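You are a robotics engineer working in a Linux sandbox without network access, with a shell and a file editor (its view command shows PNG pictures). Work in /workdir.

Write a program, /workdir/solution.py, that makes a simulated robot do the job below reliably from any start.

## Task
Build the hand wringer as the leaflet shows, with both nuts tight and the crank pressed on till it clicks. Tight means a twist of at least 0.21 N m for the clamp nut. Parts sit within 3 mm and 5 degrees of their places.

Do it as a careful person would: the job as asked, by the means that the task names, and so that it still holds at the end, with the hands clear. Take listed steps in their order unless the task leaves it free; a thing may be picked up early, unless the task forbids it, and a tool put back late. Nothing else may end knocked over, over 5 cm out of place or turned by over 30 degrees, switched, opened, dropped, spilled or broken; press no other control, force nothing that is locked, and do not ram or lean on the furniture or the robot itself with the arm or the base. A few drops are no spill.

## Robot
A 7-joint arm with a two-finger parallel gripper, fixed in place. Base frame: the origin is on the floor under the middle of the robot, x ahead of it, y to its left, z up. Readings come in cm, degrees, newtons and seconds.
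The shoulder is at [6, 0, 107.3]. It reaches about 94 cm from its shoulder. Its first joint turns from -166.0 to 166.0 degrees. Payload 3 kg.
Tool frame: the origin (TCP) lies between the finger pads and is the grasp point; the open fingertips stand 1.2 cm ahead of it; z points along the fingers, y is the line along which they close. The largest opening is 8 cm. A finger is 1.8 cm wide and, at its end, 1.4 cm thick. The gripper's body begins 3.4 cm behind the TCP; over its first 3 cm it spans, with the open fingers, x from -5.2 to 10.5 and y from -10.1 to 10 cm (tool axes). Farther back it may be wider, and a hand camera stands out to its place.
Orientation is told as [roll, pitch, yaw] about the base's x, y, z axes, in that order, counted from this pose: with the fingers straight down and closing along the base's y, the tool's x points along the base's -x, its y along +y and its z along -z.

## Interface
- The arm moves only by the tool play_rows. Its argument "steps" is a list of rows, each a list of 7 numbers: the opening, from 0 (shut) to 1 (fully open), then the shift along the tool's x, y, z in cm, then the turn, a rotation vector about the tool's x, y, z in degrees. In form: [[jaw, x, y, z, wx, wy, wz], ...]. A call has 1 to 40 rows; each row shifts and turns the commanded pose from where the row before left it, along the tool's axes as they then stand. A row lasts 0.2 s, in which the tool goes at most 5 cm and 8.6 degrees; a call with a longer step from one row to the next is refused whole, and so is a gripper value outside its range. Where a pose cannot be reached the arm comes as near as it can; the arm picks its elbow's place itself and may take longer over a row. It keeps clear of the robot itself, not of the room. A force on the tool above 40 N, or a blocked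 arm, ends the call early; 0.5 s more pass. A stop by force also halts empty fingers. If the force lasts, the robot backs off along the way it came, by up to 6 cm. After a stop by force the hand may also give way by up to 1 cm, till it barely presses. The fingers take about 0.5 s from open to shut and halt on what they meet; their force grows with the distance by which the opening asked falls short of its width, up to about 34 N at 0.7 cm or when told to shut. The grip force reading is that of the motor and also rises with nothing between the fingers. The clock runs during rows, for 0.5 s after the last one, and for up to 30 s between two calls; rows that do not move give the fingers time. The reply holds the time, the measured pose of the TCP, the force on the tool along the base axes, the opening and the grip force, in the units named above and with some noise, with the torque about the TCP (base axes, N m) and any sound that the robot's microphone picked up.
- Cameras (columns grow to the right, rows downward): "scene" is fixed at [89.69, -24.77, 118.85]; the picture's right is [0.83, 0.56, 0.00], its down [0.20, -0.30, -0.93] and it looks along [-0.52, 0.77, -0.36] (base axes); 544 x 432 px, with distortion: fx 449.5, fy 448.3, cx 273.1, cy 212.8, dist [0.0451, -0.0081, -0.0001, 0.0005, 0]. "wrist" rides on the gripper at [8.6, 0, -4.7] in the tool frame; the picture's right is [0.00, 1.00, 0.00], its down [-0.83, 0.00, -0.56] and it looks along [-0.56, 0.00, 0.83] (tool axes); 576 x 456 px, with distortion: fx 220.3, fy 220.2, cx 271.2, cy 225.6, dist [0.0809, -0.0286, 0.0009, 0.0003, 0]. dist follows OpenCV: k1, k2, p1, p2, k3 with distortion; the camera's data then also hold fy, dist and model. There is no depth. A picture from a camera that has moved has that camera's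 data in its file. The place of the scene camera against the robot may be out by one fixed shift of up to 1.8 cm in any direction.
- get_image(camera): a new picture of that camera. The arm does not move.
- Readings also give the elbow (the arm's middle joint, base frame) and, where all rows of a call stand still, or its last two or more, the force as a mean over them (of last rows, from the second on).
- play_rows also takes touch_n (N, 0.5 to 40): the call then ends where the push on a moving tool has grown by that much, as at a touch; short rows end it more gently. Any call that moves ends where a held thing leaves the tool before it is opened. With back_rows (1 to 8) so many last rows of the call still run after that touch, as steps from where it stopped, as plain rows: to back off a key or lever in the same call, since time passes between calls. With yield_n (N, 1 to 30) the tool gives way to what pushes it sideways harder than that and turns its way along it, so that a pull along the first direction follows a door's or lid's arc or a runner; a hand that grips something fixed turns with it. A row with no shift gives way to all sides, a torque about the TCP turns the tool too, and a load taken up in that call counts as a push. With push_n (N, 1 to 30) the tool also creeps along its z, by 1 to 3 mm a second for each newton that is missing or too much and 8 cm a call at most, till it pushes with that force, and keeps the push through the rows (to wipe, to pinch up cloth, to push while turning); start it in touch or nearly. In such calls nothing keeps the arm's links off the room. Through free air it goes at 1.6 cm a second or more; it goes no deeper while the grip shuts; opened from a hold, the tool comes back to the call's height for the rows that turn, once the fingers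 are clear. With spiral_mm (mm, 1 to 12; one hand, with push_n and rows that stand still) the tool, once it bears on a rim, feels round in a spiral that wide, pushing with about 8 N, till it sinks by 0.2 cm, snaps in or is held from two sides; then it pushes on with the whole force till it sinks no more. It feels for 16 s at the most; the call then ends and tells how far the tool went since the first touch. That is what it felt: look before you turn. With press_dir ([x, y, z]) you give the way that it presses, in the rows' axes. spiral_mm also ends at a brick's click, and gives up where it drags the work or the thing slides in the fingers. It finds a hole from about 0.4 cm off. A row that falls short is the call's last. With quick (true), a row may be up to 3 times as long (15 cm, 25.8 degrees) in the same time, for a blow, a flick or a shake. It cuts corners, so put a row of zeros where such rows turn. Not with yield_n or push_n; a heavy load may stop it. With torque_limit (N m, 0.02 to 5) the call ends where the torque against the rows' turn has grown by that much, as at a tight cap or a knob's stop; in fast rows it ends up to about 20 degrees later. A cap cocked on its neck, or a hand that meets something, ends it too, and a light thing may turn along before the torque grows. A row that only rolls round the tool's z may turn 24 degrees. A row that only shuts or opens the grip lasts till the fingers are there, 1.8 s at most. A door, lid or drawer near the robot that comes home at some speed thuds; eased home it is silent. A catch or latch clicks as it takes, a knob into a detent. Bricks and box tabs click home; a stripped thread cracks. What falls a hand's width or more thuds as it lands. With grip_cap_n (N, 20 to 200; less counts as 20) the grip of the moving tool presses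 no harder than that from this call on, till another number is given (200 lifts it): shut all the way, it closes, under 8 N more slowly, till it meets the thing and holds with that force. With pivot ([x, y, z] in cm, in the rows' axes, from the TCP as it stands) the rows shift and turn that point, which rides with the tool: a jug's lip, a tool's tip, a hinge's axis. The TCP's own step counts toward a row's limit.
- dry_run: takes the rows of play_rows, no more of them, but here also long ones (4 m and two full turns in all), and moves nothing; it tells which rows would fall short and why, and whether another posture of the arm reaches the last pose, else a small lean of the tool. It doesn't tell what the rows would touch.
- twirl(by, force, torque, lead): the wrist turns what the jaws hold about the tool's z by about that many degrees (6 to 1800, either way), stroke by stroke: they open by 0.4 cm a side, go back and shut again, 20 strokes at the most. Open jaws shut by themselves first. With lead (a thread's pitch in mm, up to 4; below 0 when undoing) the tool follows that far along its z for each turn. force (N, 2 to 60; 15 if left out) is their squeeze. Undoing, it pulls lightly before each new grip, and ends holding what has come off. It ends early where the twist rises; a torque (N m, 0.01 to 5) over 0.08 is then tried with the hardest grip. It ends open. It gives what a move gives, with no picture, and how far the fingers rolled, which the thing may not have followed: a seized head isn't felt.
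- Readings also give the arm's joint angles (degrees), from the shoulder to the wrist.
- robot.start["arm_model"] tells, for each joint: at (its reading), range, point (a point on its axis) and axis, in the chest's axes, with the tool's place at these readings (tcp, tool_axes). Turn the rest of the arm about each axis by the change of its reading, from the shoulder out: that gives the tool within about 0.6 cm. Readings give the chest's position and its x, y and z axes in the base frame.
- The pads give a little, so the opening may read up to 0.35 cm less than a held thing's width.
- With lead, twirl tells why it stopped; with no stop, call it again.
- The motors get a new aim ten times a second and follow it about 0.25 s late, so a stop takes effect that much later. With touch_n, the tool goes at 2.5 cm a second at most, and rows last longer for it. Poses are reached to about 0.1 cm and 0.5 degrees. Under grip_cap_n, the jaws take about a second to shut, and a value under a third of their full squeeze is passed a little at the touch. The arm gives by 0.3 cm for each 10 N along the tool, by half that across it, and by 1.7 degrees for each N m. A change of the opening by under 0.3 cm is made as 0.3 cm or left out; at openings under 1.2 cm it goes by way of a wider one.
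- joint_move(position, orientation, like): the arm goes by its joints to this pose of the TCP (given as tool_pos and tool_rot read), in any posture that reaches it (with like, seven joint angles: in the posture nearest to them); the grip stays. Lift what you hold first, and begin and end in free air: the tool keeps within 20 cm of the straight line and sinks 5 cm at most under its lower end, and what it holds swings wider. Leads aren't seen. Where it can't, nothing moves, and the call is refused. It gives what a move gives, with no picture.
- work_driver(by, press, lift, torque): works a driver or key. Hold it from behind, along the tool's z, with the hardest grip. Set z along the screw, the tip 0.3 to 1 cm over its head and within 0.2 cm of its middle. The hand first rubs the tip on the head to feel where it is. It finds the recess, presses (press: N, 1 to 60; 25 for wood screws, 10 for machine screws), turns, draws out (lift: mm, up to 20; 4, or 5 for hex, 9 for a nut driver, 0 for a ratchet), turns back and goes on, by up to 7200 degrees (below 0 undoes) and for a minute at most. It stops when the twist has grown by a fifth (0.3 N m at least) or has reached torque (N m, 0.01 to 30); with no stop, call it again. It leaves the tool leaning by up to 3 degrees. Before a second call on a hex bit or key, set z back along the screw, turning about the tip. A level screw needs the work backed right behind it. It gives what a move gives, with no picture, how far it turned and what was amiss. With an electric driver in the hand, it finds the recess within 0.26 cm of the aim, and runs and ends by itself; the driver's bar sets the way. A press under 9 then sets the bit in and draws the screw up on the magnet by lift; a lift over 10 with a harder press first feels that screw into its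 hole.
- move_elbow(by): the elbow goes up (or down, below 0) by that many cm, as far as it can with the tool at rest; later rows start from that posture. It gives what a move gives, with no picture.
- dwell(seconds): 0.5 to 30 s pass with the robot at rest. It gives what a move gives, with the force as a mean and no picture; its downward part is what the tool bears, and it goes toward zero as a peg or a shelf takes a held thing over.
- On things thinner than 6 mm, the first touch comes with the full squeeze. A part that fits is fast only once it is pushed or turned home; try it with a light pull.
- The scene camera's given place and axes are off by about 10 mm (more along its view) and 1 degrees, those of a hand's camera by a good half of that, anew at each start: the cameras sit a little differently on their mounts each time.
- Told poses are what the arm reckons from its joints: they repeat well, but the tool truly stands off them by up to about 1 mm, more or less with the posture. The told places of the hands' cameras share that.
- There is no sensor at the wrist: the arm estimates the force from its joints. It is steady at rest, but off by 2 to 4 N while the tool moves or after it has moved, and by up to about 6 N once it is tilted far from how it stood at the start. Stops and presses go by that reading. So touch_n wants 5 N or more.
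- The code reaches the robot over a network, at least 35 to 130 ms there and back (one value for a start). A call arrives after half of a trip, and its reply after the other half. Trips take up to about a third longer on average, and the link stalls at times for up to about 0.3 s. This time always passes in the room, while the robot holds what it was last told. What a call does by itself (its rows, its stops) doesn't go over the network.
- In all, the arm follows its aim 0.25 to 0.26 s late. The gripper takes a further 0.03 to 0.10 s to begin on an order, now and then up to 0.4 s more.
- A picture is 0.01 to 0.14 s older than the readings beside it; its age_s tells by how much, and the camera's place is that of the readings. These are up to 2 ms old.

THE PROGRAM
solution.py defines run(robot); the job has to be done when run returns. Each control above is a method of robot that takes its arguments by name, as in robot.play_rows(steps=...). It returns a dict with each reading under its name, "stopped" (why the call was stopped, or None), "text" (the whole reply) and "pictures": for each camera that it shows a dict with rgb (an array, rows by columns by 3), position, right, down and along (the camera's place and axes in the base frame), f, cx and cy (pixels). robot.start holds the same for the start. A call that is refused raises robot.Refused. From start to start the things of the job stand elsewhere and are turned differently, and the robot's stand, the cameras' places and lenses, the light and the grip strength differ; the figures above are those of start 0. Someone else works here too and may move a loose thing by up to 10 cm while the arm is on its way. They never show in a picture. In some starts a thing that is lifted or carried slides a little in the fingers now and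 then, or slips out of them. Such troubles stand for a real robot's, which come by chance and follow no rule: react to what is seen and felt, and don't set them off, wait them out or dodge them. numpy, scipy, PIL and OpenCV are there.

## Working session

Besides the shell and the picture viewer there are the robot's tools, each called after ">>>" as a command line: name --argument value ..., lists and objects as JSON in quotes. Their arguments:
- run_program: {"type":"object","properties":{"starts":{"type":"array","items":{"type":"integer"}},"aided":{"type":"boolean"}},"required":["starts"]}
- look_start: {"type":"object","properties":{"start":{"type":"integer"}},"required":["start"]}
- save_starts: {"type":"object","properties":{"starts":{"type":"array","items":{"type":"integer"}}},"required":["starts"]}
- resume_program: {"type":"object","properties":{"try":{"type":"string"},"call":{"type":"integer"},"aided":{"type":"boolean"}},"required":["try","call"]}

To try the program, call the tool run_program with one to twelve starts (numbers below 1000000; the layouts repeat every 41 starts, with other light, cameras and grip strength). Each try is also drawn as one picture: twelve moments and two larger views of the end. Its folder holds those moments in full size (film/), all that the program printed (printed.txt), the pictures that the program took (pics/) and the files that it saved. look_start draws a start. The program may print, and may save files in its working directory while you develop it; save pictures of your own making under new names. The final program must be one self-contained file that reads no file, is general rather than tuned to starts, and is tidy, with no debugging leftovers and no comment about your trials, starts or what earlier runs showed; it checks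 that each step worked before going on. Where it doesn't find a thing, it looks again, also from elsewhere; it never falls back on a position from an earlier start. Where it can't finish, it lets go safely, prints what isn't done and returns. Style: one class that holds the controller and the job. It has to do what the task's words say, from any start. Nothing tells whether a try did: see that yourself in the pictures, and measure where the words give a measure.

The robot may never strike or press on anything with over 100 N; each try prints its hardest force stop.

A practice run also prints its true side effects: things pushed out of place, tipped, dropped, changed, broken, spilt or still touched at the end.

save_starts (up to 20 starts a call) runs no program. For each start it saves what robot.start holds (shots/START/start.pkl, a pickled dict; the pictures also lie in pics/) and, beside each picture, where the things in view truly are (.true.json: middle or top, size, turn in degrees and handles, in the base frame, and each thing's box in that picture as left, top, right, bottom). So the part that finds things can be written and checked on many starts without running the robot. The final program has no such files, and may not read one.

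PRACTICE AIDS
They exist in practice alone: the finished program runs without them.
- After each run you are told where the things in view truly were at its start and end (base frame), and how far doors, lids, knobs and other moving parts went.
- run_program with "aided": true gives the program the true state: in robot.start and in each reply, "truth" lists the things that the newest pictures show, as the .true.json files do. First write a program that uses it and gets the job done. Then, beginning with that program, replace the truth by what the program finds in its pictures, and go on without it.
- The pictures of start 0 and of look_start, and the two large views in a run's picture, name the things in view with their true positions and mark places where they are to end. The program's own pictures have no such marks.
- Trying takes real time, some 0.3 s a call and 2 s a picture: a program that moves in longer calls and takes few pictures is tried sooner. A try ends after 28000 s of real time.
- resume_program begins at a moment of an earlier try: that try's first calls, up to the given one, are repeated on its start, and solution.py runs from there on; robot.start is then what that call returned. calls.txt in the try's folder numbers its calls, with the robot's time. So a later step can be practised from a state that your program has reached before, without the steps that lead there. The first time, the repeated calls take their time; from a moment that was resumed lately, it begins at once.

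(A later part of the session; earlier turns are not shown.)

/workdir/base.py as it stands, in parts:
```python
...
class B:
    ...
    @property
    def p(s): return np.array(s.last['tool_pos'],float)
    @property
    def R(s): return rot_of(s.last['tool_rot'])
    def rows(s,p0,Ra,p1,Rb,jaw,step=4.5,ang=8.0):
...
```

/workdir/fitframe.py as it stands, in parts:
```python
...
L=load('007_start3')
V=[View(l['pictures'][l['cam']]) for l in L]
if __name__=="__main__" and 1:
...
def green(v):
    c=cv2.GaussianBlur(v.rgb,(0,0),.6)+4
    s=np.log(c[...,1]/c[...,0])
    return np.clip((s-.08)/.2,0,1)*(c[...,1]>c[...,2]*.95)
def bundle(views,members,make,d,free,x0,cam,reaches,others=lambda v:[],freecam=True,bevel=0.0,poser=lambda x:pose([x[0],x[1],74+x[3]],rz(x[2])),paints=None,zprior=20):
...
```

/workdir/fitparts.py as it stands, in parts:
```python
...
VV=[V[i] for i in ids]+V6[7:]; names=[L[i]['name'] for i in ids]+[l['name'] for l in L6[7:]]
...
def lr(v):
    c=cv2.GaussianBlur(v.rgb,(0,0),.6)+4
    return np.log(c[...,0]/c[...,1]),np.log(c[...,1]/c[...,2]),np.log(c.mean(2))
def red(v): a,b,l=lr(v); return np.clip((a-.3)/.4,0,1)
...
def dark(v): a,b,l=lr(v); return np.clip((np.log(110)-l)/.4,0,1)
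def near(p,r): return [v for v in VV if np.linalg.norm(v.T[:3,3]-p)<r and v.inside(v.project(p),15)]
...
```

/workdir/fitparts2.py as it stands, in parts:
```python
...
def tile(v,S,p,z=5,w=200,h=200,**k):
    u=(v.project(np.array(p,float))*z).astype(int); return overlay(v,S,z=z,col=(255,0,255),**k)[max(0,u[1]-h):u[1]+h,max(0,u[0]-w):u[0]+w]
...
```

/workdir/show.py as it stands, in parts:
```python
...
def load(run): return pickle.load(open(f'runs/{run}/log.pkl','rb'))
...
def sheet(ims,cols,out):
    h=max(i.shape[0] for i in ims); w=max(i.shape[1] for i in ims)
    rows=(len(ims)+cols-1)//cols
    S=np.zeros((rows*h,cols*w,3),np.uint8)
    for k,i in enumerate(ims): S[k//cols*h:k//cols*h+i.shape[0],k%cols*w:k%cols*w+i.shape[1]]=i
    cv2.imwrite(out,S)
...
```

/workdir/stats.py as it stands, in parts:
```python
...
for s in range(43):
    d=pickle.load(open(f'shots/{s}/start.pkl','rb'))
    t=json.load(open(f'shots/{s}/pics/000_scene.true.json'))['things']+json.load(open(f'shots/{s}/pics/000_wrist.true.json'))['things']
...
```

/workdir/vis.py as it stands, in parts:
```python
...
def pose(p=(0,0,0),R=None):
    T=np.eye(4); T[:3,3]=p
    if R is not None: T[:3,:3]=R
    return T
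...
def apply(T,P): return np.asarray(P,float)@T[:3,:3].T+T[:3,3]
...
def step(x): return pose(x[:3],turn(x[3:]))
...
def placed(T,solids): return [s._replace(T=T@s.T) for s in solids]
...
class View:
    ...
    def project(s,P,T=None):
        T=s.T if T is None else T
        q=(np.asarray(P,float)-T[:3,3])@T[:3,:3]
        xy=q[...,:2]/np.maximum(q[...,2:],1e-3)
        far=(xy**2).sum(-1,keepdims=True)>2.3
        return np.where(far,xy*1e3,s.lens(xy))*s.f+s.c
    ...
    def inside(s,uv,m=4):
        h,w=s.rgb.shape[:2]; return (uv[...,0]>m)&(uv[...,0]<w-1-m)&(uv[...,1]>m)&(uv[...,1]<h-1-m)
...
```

View /workdir/pics/a.png

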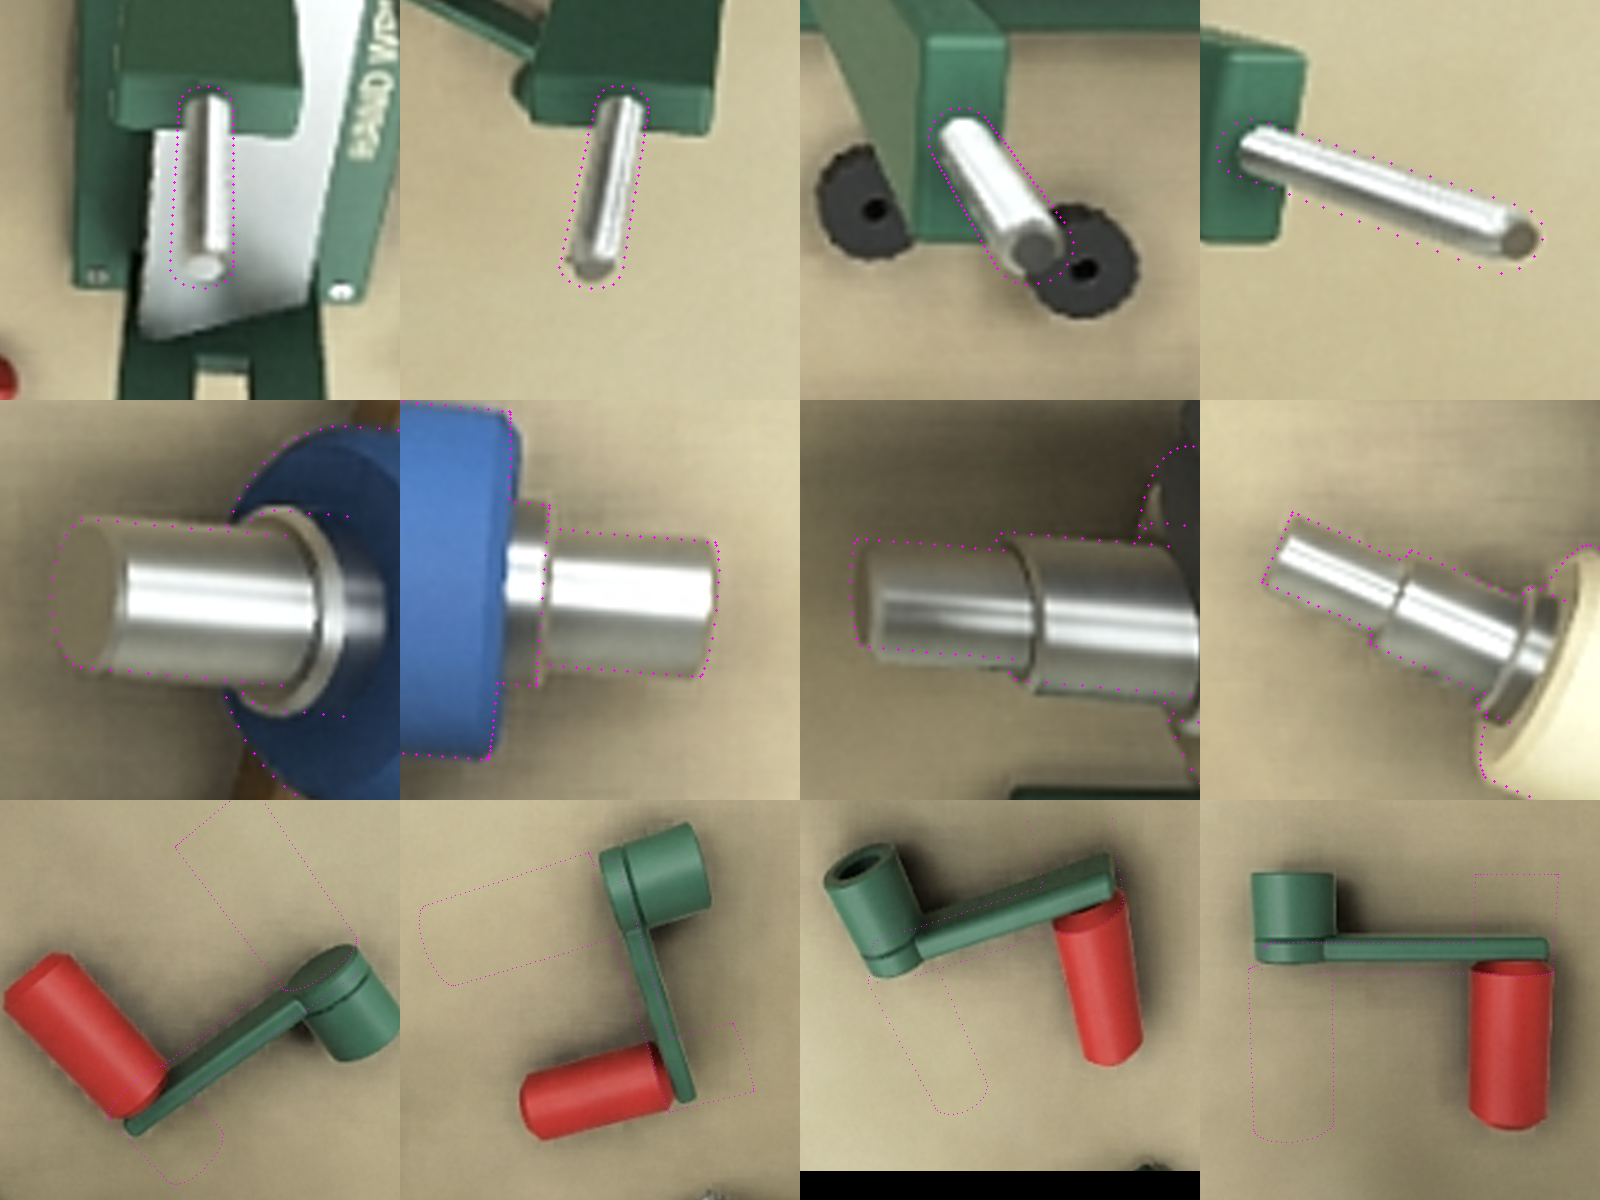

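```bash
cd /workdir; cat > fitparts3.py <<'E'
from fitparts2 import *
ims=[]
def crank(d): return [rod((0,0,d['z']),(d['h1'],0,d['z']),d['hr'],'g'),box((d['a0'],d['a1']),(0,d['ae']),(d['z']-d['aw'],d['z']+d['aw']),'g'),rod((d['g0'],d['L'],d['z']),(d['g1'],d['L'],d['z']),d['gr'],'r')]
W=[VV[names.index(n)] for n in ('crank','crank2','crankA','crankB','F-60_56')]
dc=dict(h1=2.4,z=1.05,hr=1.0,a0=1.8,a1=2.4,ae=6.5,aw=.6,L=5.7,g0=2.5,g1=6.6,gr=1.05)
c=np.array([67.5,32.5]); yaw=-122; o=c-rz(yaw)[:2,:2]@[3.3,2.85]
xx,_,dc=bundle(W,[np.maximum(green(v),red(v)) for v in W],crank,dc,list(dc),[*o,yaw,0],cam,[4,3,2,2],others=lambda v:FR,freecam=False,zprior=1000,bevel=.1)
for nm in ('crank','crank2','crankA','crankB'): ims.append(tile(VV[names.index(nm)],placed(pose([*xx[:2],74],rz(xx[2])),crank(dc)),[67.5,32.5,75],z=2.2))
def beam(d): return [box((-d['l'],d['l']),(-d['w'],d['w']),(0,d['h']),'w')]
W=[VV[names.index(n)] for n in ('beam','rollL','frameL','L95_56','frame')]
def wood(v): a,b,l=lr(v); return np.clip((a-.11)/.08,0,1)
xx,_,db=bundle(W,[wood(v) for v in W],beam,dict(l=12.5,w=2.3,h=1.2),['l','w','h'],[45.8,43.9,80,0],cam,[4,3,2,2],others=lambda v:FR,freecam=False,zprior=1,bevel=.05)
T=pose([*xx[:2],74+xx[3]],rz(xx[2]))
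def holes(d): return [rod((k*d['x'],d['y'],1.19),(k*d['x'],d['y'],1.2),d['r'],'h') for k in (1,-1)]
_,_,dh=bundle(W,[dark(v) for v in W],holes,dict(x=11,y=1.2,r=.4),['x','y','r'],[0,0,0,0],cam,[4,3,2,2],others=lambda v:FR,freecam=False,poser=lambda x:T)
for nm,k in (('beam',1),('beam',-1),('rollL',-1)): ims.append(tile(VV[names.index(nm)],placed(T,beam(db)+[s._replace(T=pose([0,0,.01])@s.T) for s in holes(dh)]),apply(T,[k*11,0,1]),z=5))
def nut(d): return [rod((0,0,0),(0,0,d['h']),d['r'],'n')]
W=near(np.array([70.3,1,75]),30)
xx,_,dn=bundle(W,[dark(v) for v in W],nut,dict(r=1.5,h=1.6),['r','h'],[70.3,1,0,0],cam,[3,2,2],others=lambda v:FR,freecam=False,zprior=1)
ims.append(tile(VV[names.index('R95_56')],placed(pose([*xx[:2],74+xx[3]]),nut(dn)),[70.3,1,75],z=8))
CAM=pose([8.6,0,-4.7],Rot.from_matrix(np.array([[0,1,0],[-0.8273,0,-0.5617],[-0.5617,0,0.8273]]).T).as_matrix())
def fingers(w): 
    S=[]
    for k in (1,-1):
        S+=[box((-.88,.88),(k*w/2,k*(w/2+.85)),(-.7,1.18),'pad'),box((-.88,.88),(k*(w/2+.85),k*(w/2+1.45)),(-.7,1.18),'f')]
    return S
for i,w,p in ((21,8,(0,-4.5,0)),(21,8,(0,4.5,0)),(23,2,(0,1,0)),(24,0,(0,0,0))):
    v=V[i]; v.T=v.told@step(cam); Tt=v.told@inv(CAM)
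    ims.append(tile(v,placed(Tt,fingers(w)),apply(Tt,p),z=4))
sheet(ims,4,'pics/a.png')
import json
for s in range(0,10):
    d=pickle.load(open(f'shots/{s}/start.pkl','rb')); v=View(d['pictures']['wrist'])
    C=inv(pose(d['tool_pos'],Rot.from_euler('xyz',d['tool_rot'],degrees=True).as_matrix()@np.diag([-1,1,-1])))@v.told
    print(C[:3,3].round(2),C[:3,2].round(3),v.f,v.c,v.dist)
E
time python3 fitparts3.py
```

```text
n 5383 med [0.18, 0.19, 0.19, 0.24, 0.23, 0.13, 0.12, 0.17, 0.18, 0.24, 0.17, 0.18, 0.28, 0.25, 0.63, 0.18, 0.18, 0.17, 0.18, 0.3, 0.15, 0.1, 0.6, 0.22, 0.38, 0.23, 0.96] bias -0.02
[ 60.023   9.96  -90.013   0.112] [-0.086  0.338  0.583  0.771  0.236  0.138] {'bx': 13.013, 'by1': 5.523, 'bz': 0.917, 'xi': 10.524, 'xo': 11.487, 'yr': 3.385, 'sr': 0.869, 'top': 17.078, 'bot': 5.252}
n 632 med [0.13, 0.26, 0.25, 0.41, 0.43] bias 0.52
[  66.899   36.748 -121.345   -0.   ] [-0.103  0.338  0.583  0.77   0.236  0.138] {'h1': 2.14, 'z': 1.002, 'hr': 1.002, 'a0': 1.67, 'a1': 2.107, 'ae': 6.291, 'aw': 0.737, 'L': 5.58, 'g0': 2.42, 'g1': 6.343, 'gr': 0.987}
n 362 med [0.18, 0.23, 0.43, 0.2, 0.34] bias 0.46
[ 4.5772e+01  4.3863e+01  8.0363e+01 -7.3000e-02] [-0.086  0.338  0.583  0.771  0.236  0.138] {'l': 12.476, 'w': 2.258, 'h': 1.207}
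n 60 med [0.12, 0.47, 0.29, 0.11, 0.25] bias -0.12
[      0.     316284.969 -481597.534       0.   ] [-0.086  0.338  0.583  0.771  0.236  0.138] {'x': 11.013, 'y': 1.093, 'r': 0.355}
n 63 med [0.41, 0.28] bias -1.63
[ 7.0335e+01  9.3500e-01 -5.8920e+00 -6.9000e-02] [-0.086  0.338  0.583  0.771  0.236  0.138] {'r': 1.592, 'h': 1.665}
[ 8.57  0.03 -4.69] [-0.562 -0.001  0.827] [220.3 220.2] [271.2 225.6] [ 0.0809 -0.0286  0.0009  0.0003  0.    ]
[ 8.58  0.02 -4.71] [-0.561  0.003  0.828] [220.3 220.2] [271.2 225.6] [ 0.0809 -0.0286  0.0009  0.0003  0.    ]
[ 8.61 -0.02 -4.7 ] [-0.562  0.002  0.827] [220.3 220.2] [271.2 225.6] [ 0.0809 -0.0286  0.0009  0.0003  0.    ]
[ 8.56 -0.03 -4.67] [-0.563  0.001  0.826] [220.3 220.2] [271.2 225.6] [ 0.0809 -0.0286  0.0009  0.0003  0.    ]
[ 8.58 -0.01 -4.7 ] [-0.562 -0.     0.827] [220.3 220.2] [271.2 225.6] [ 0.0809 -0.0286  0.0009  0.0003  0.    ]
[ 8.6   0.02 -4.7 ] [-0.561  0.001  0.828] [220.3 220.2] [271.2 225.6] [ 0.0809 -0.0286  0.0009  0.0003  0.    ]
[ 8.56 -0.01 -4.71] [-0.562  0.001  0.827] [220.3 220.2] [271.2 225.6] [ 0.0809 -0.0286  0.0009  0.0003  0.    ]
[ 8.61  0.01 -4.7 ] [-0.563 -0.     0.827] [220.3 220.2] [271.2 225.6] [ 0.0809 -0.0286  0.0009  0.0003  0.    ]
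[ 8.6  -0.04 -4.72] [-0.561 -0.001  0.828] [220.3 220.2] [271.2 225.6] [ 0.0809 -0.0286  0.0009  0.0003  0.    ]
[ 8.57 -0.01 -4.68] [-0.562 -0.     0.827] [220.3 220.2] [271.2 225.6] [ 0.0809 -0.0286  0.0009  0.0003  0.    ]
real	0m6.001s
user	0m8.420s
sys	0m0.447s
```

View /workdir/pics/a.png

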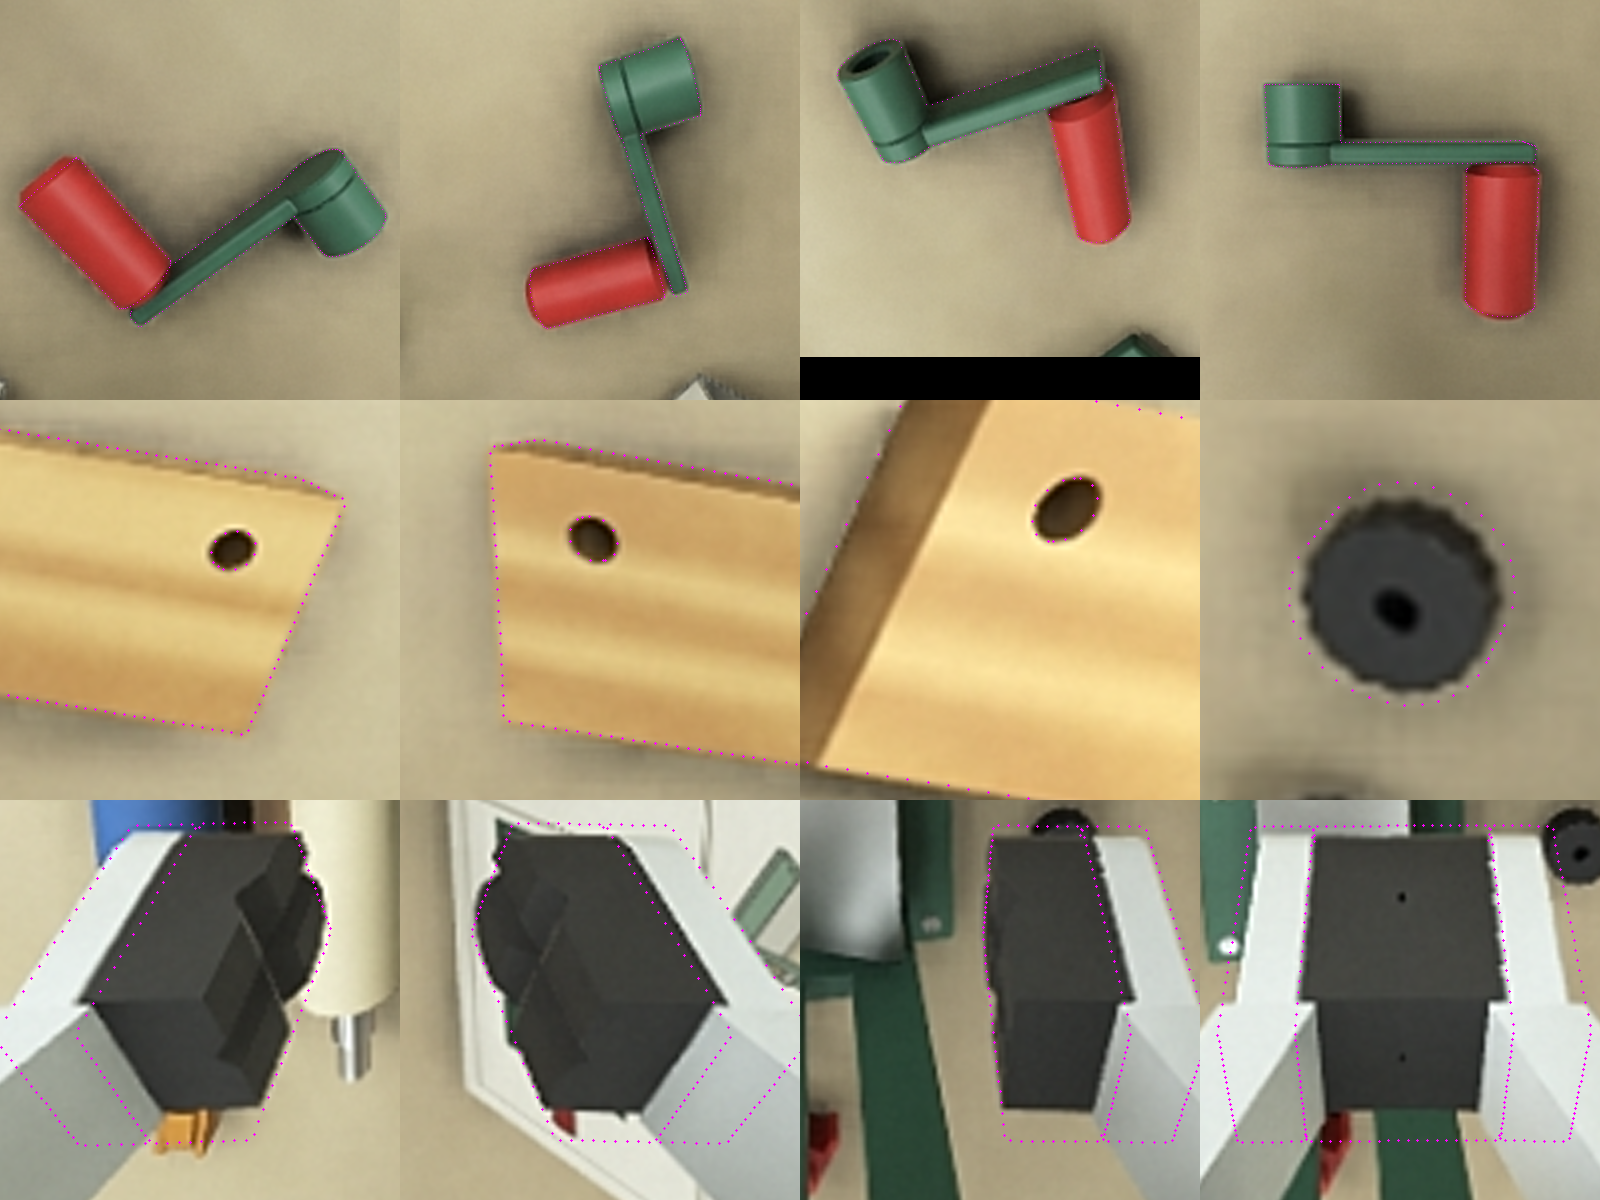

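```bash
cd /workdir
python3 - <<'E'
from vis import *; from show import *
L=load('007_start3')+load('006_start3')[7:]
for l in L[::3]:
    if l['cam']!='wrist': continue
    v=View(l['pictures']['wrist'])
    out=[]
    for p in ([45,-14,74],[66,-12,74],[58,34,74],[68,12,74],[40,24,74]):
        u=v.project(np.array(p,float))
        if v.inside(u,8) and u[1]<300:
            c=v.rgb[int(u[1])-3:int(u[1])+4,int(u[0])-3:int(u[0])+4].mean((0,1)); out.append('%.2f %.2f %3.0f|'%(np.log(c[0]/c[1]),np.log(c[1]/c[2]),c.mean()))
    print(l['name'].ljust(10),*out)
import json
print('starts')
for s in range(0,43,2):
    d=pickle.load(open(f'shots/{s}/start.pkl','rb')); v=View(d['pictures']['wrist'])
    t=json.load(open(f'shots/{s}/pics/000_scene.true.json'))['things']; o=[]
    r=[x for x in t if x['name']=='top roller'][0]; 
    def col(p,k=1):
        u=v.project(np.array(p,float))
        if not(v.inside(u,8) and u[1]<300): return ' '*16+'|'
        c=v.rgb[int(u[1])-k:int(u[1])+k+1,int(u[0])-k:int(u[0])+k+1].mean((0,1))+4; return '%5.2f %5.2f %3.0f |'%(np.log(c[0]/c[1]),np.log(c[1]/c[2]),c.mean())
    g=lambda n:[x for x in t if x['name']==n][0]['centre']
    b=np.array(g('clamp nut'))
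    print(s,'tab',col(b+[3,-3,-.8],3),'blue',col(g('top roller')),'cream',col(g('drive roller')),'beam',col(g('wringer beam')),'brz',col(g('bronze block')))
E
```

```text
F0_56      0.04 0.19 195| 0.07 0.22 170| 0.05 0.21 187| 0.07 0.25 131| 0.04 0.18 196|
F-60_56    0.04 0.19 190| -0.46 0.28  63| 0.07 0.24 134|
F30_45     0.07 0.21 167| 0.07 0.24 145| 0.04 0.16 214|
R95_56     0.04 0.19 196| 0.07 0.21 172| 0.07 0.24 146|
R-40_75    0.05 0.20 178| 0.07 0.22 159|
L-85_56    0.05 0.20 193| 0.07 0.22 161| 0.07 0.25 132| 0.04 0.16 215|
sideR      0.04 0.18 207| 0.07 0.21 179| -0.34 0.28  65| 0.07 0.22 167| -0.37 -0.34  74|
jaw1       0.04 0.19 194| 0.07 0.25 128| 0.04 0.16 209|
jaw0       0.04 0.19 195| 0.07 0.25 129| 0.04 0.16 210|
frameR     0.04 0.18 201| 0.06 0.22 180| 0.07 0.24 148|
pb        
rollL      0.04 0.18 207|
crank2     0.05 0.20 187|
starts
0 tab  0.07  0.15 223 | blue -0.33 -0.33 175 | cream  0.00  0.02 257 | beam                 | brz                 |
2 tab                 | blue -0.35 -0.40 162 | cream  0.01  0.05 253 | beam  0.14  0.35 212 | brz  0.39  0.72 124 |
4 tab                 | blue -0.35 -0.34 164 | cream  0.05  0.12 233 | beam  0.12  0.38 214 | brz  0.45  0.78 104 |
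6 tab  0.05  0.18 182 | blue                 | cream  0.00  0.06 235 | beam                 | brz  0.13  0.72 190 |
8 tab  0.11  0.21 174 | blue -0.28 -0.36 132 | cream  0.04  0.09 222 | beam                 | brz                 |
10 tab  0.09  0.14 191 | blue -0.34 -0.39 134 | cream  0.04  0.06 226 | beam                 | brz                 |
12 tab  0.09  0.16 169 | blue -0.37 -0.45 114 | cream  0.03  0.12 209 | beam  0.19  0.38 172 | brz  0.43  0.72  80 |
14 tab  0.10  0.18 184 | blue -0.33 -0.35 145 | cream  0.05  0.07 227 | beam                 | brz  0.52  0.87  71 |
16 tab -0.00  0.04 118 | blue -0.40 -0.39 146 | cream -0.01  0.03 229 | beam  0.13  0.38 175 | brz  0.25  0.68 127 |
18 tab                 | blue -0.36 -0.37 149 | cream  0.02  0.06 233 | beam                 | brz  0.47  0.86  82 |
20 tab  0.08  0.12 193 | blue -0.34 -0.39 157 | cream  0.01  0.07 251 | beam  0.14  0.34 215 | brz  0.30  0.44 133 |
22 tab  0.05  0.10 182 | blue -0.37 -0.45 116 | cream  0.02  0.06 209 | beam  0.16  0.37 159 | brz                 |
24 tab  0.04  0.12 197 | blue -0.40 -0.38 149 | cream  0.00  0.03 234 | beam                 | brz                 |
26 tab  0.09  0.18 181 | blue -0.36 -0.42 142 | cream  0.02  0.06 240 | beam                 | brz  0.48  1.04  78 |
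28 tab -0.34  0.22  86 | blue -0.37 -0.41 130 | cream  0.01  0.08 223 | beam  0.16  0.40 174 | brz  0.35  0.63 104 |
30 tab  0.07  0.18 180 | blue -0.34 -0.39 109 | cream  0.04  0.13 231 | beam  0.18  0.43 196 | brz  0.17  0.32 153 |
32 tab  0.05  0.12 204 | blue                 | cream                 | beam                 | brz                 |
34 tab  0.07  0.20 184 | blue -0.38 -0.37 140 | cream  0.03  0.11 228 | beam  0.21  0.48 162 | brz  0.38  0.77 108 |
36 tab  0.08  0.23 181 | blue -0.34 -0.33 146 | cream  0.01  0.09 230 | beam                 | brz  0.55  0.98  47 |
38 tab                 | blue -0.42 -0.39 154 | cream -0.04  0.03 239 | beam                 | brz  0.39  0.75  83 |
40 tab  0.06  0.10 205 | blue -0.37 -0.40 151 | cream  0.03  0.02 240 | beam                 | brz  0.37  0.66  88 |
42 tab                 | blue -0.28 -0.36 154 | cream  0.01  0.08 251 | beam  0.15  0.42 208 | brz  0.45  0.82 127 |
```

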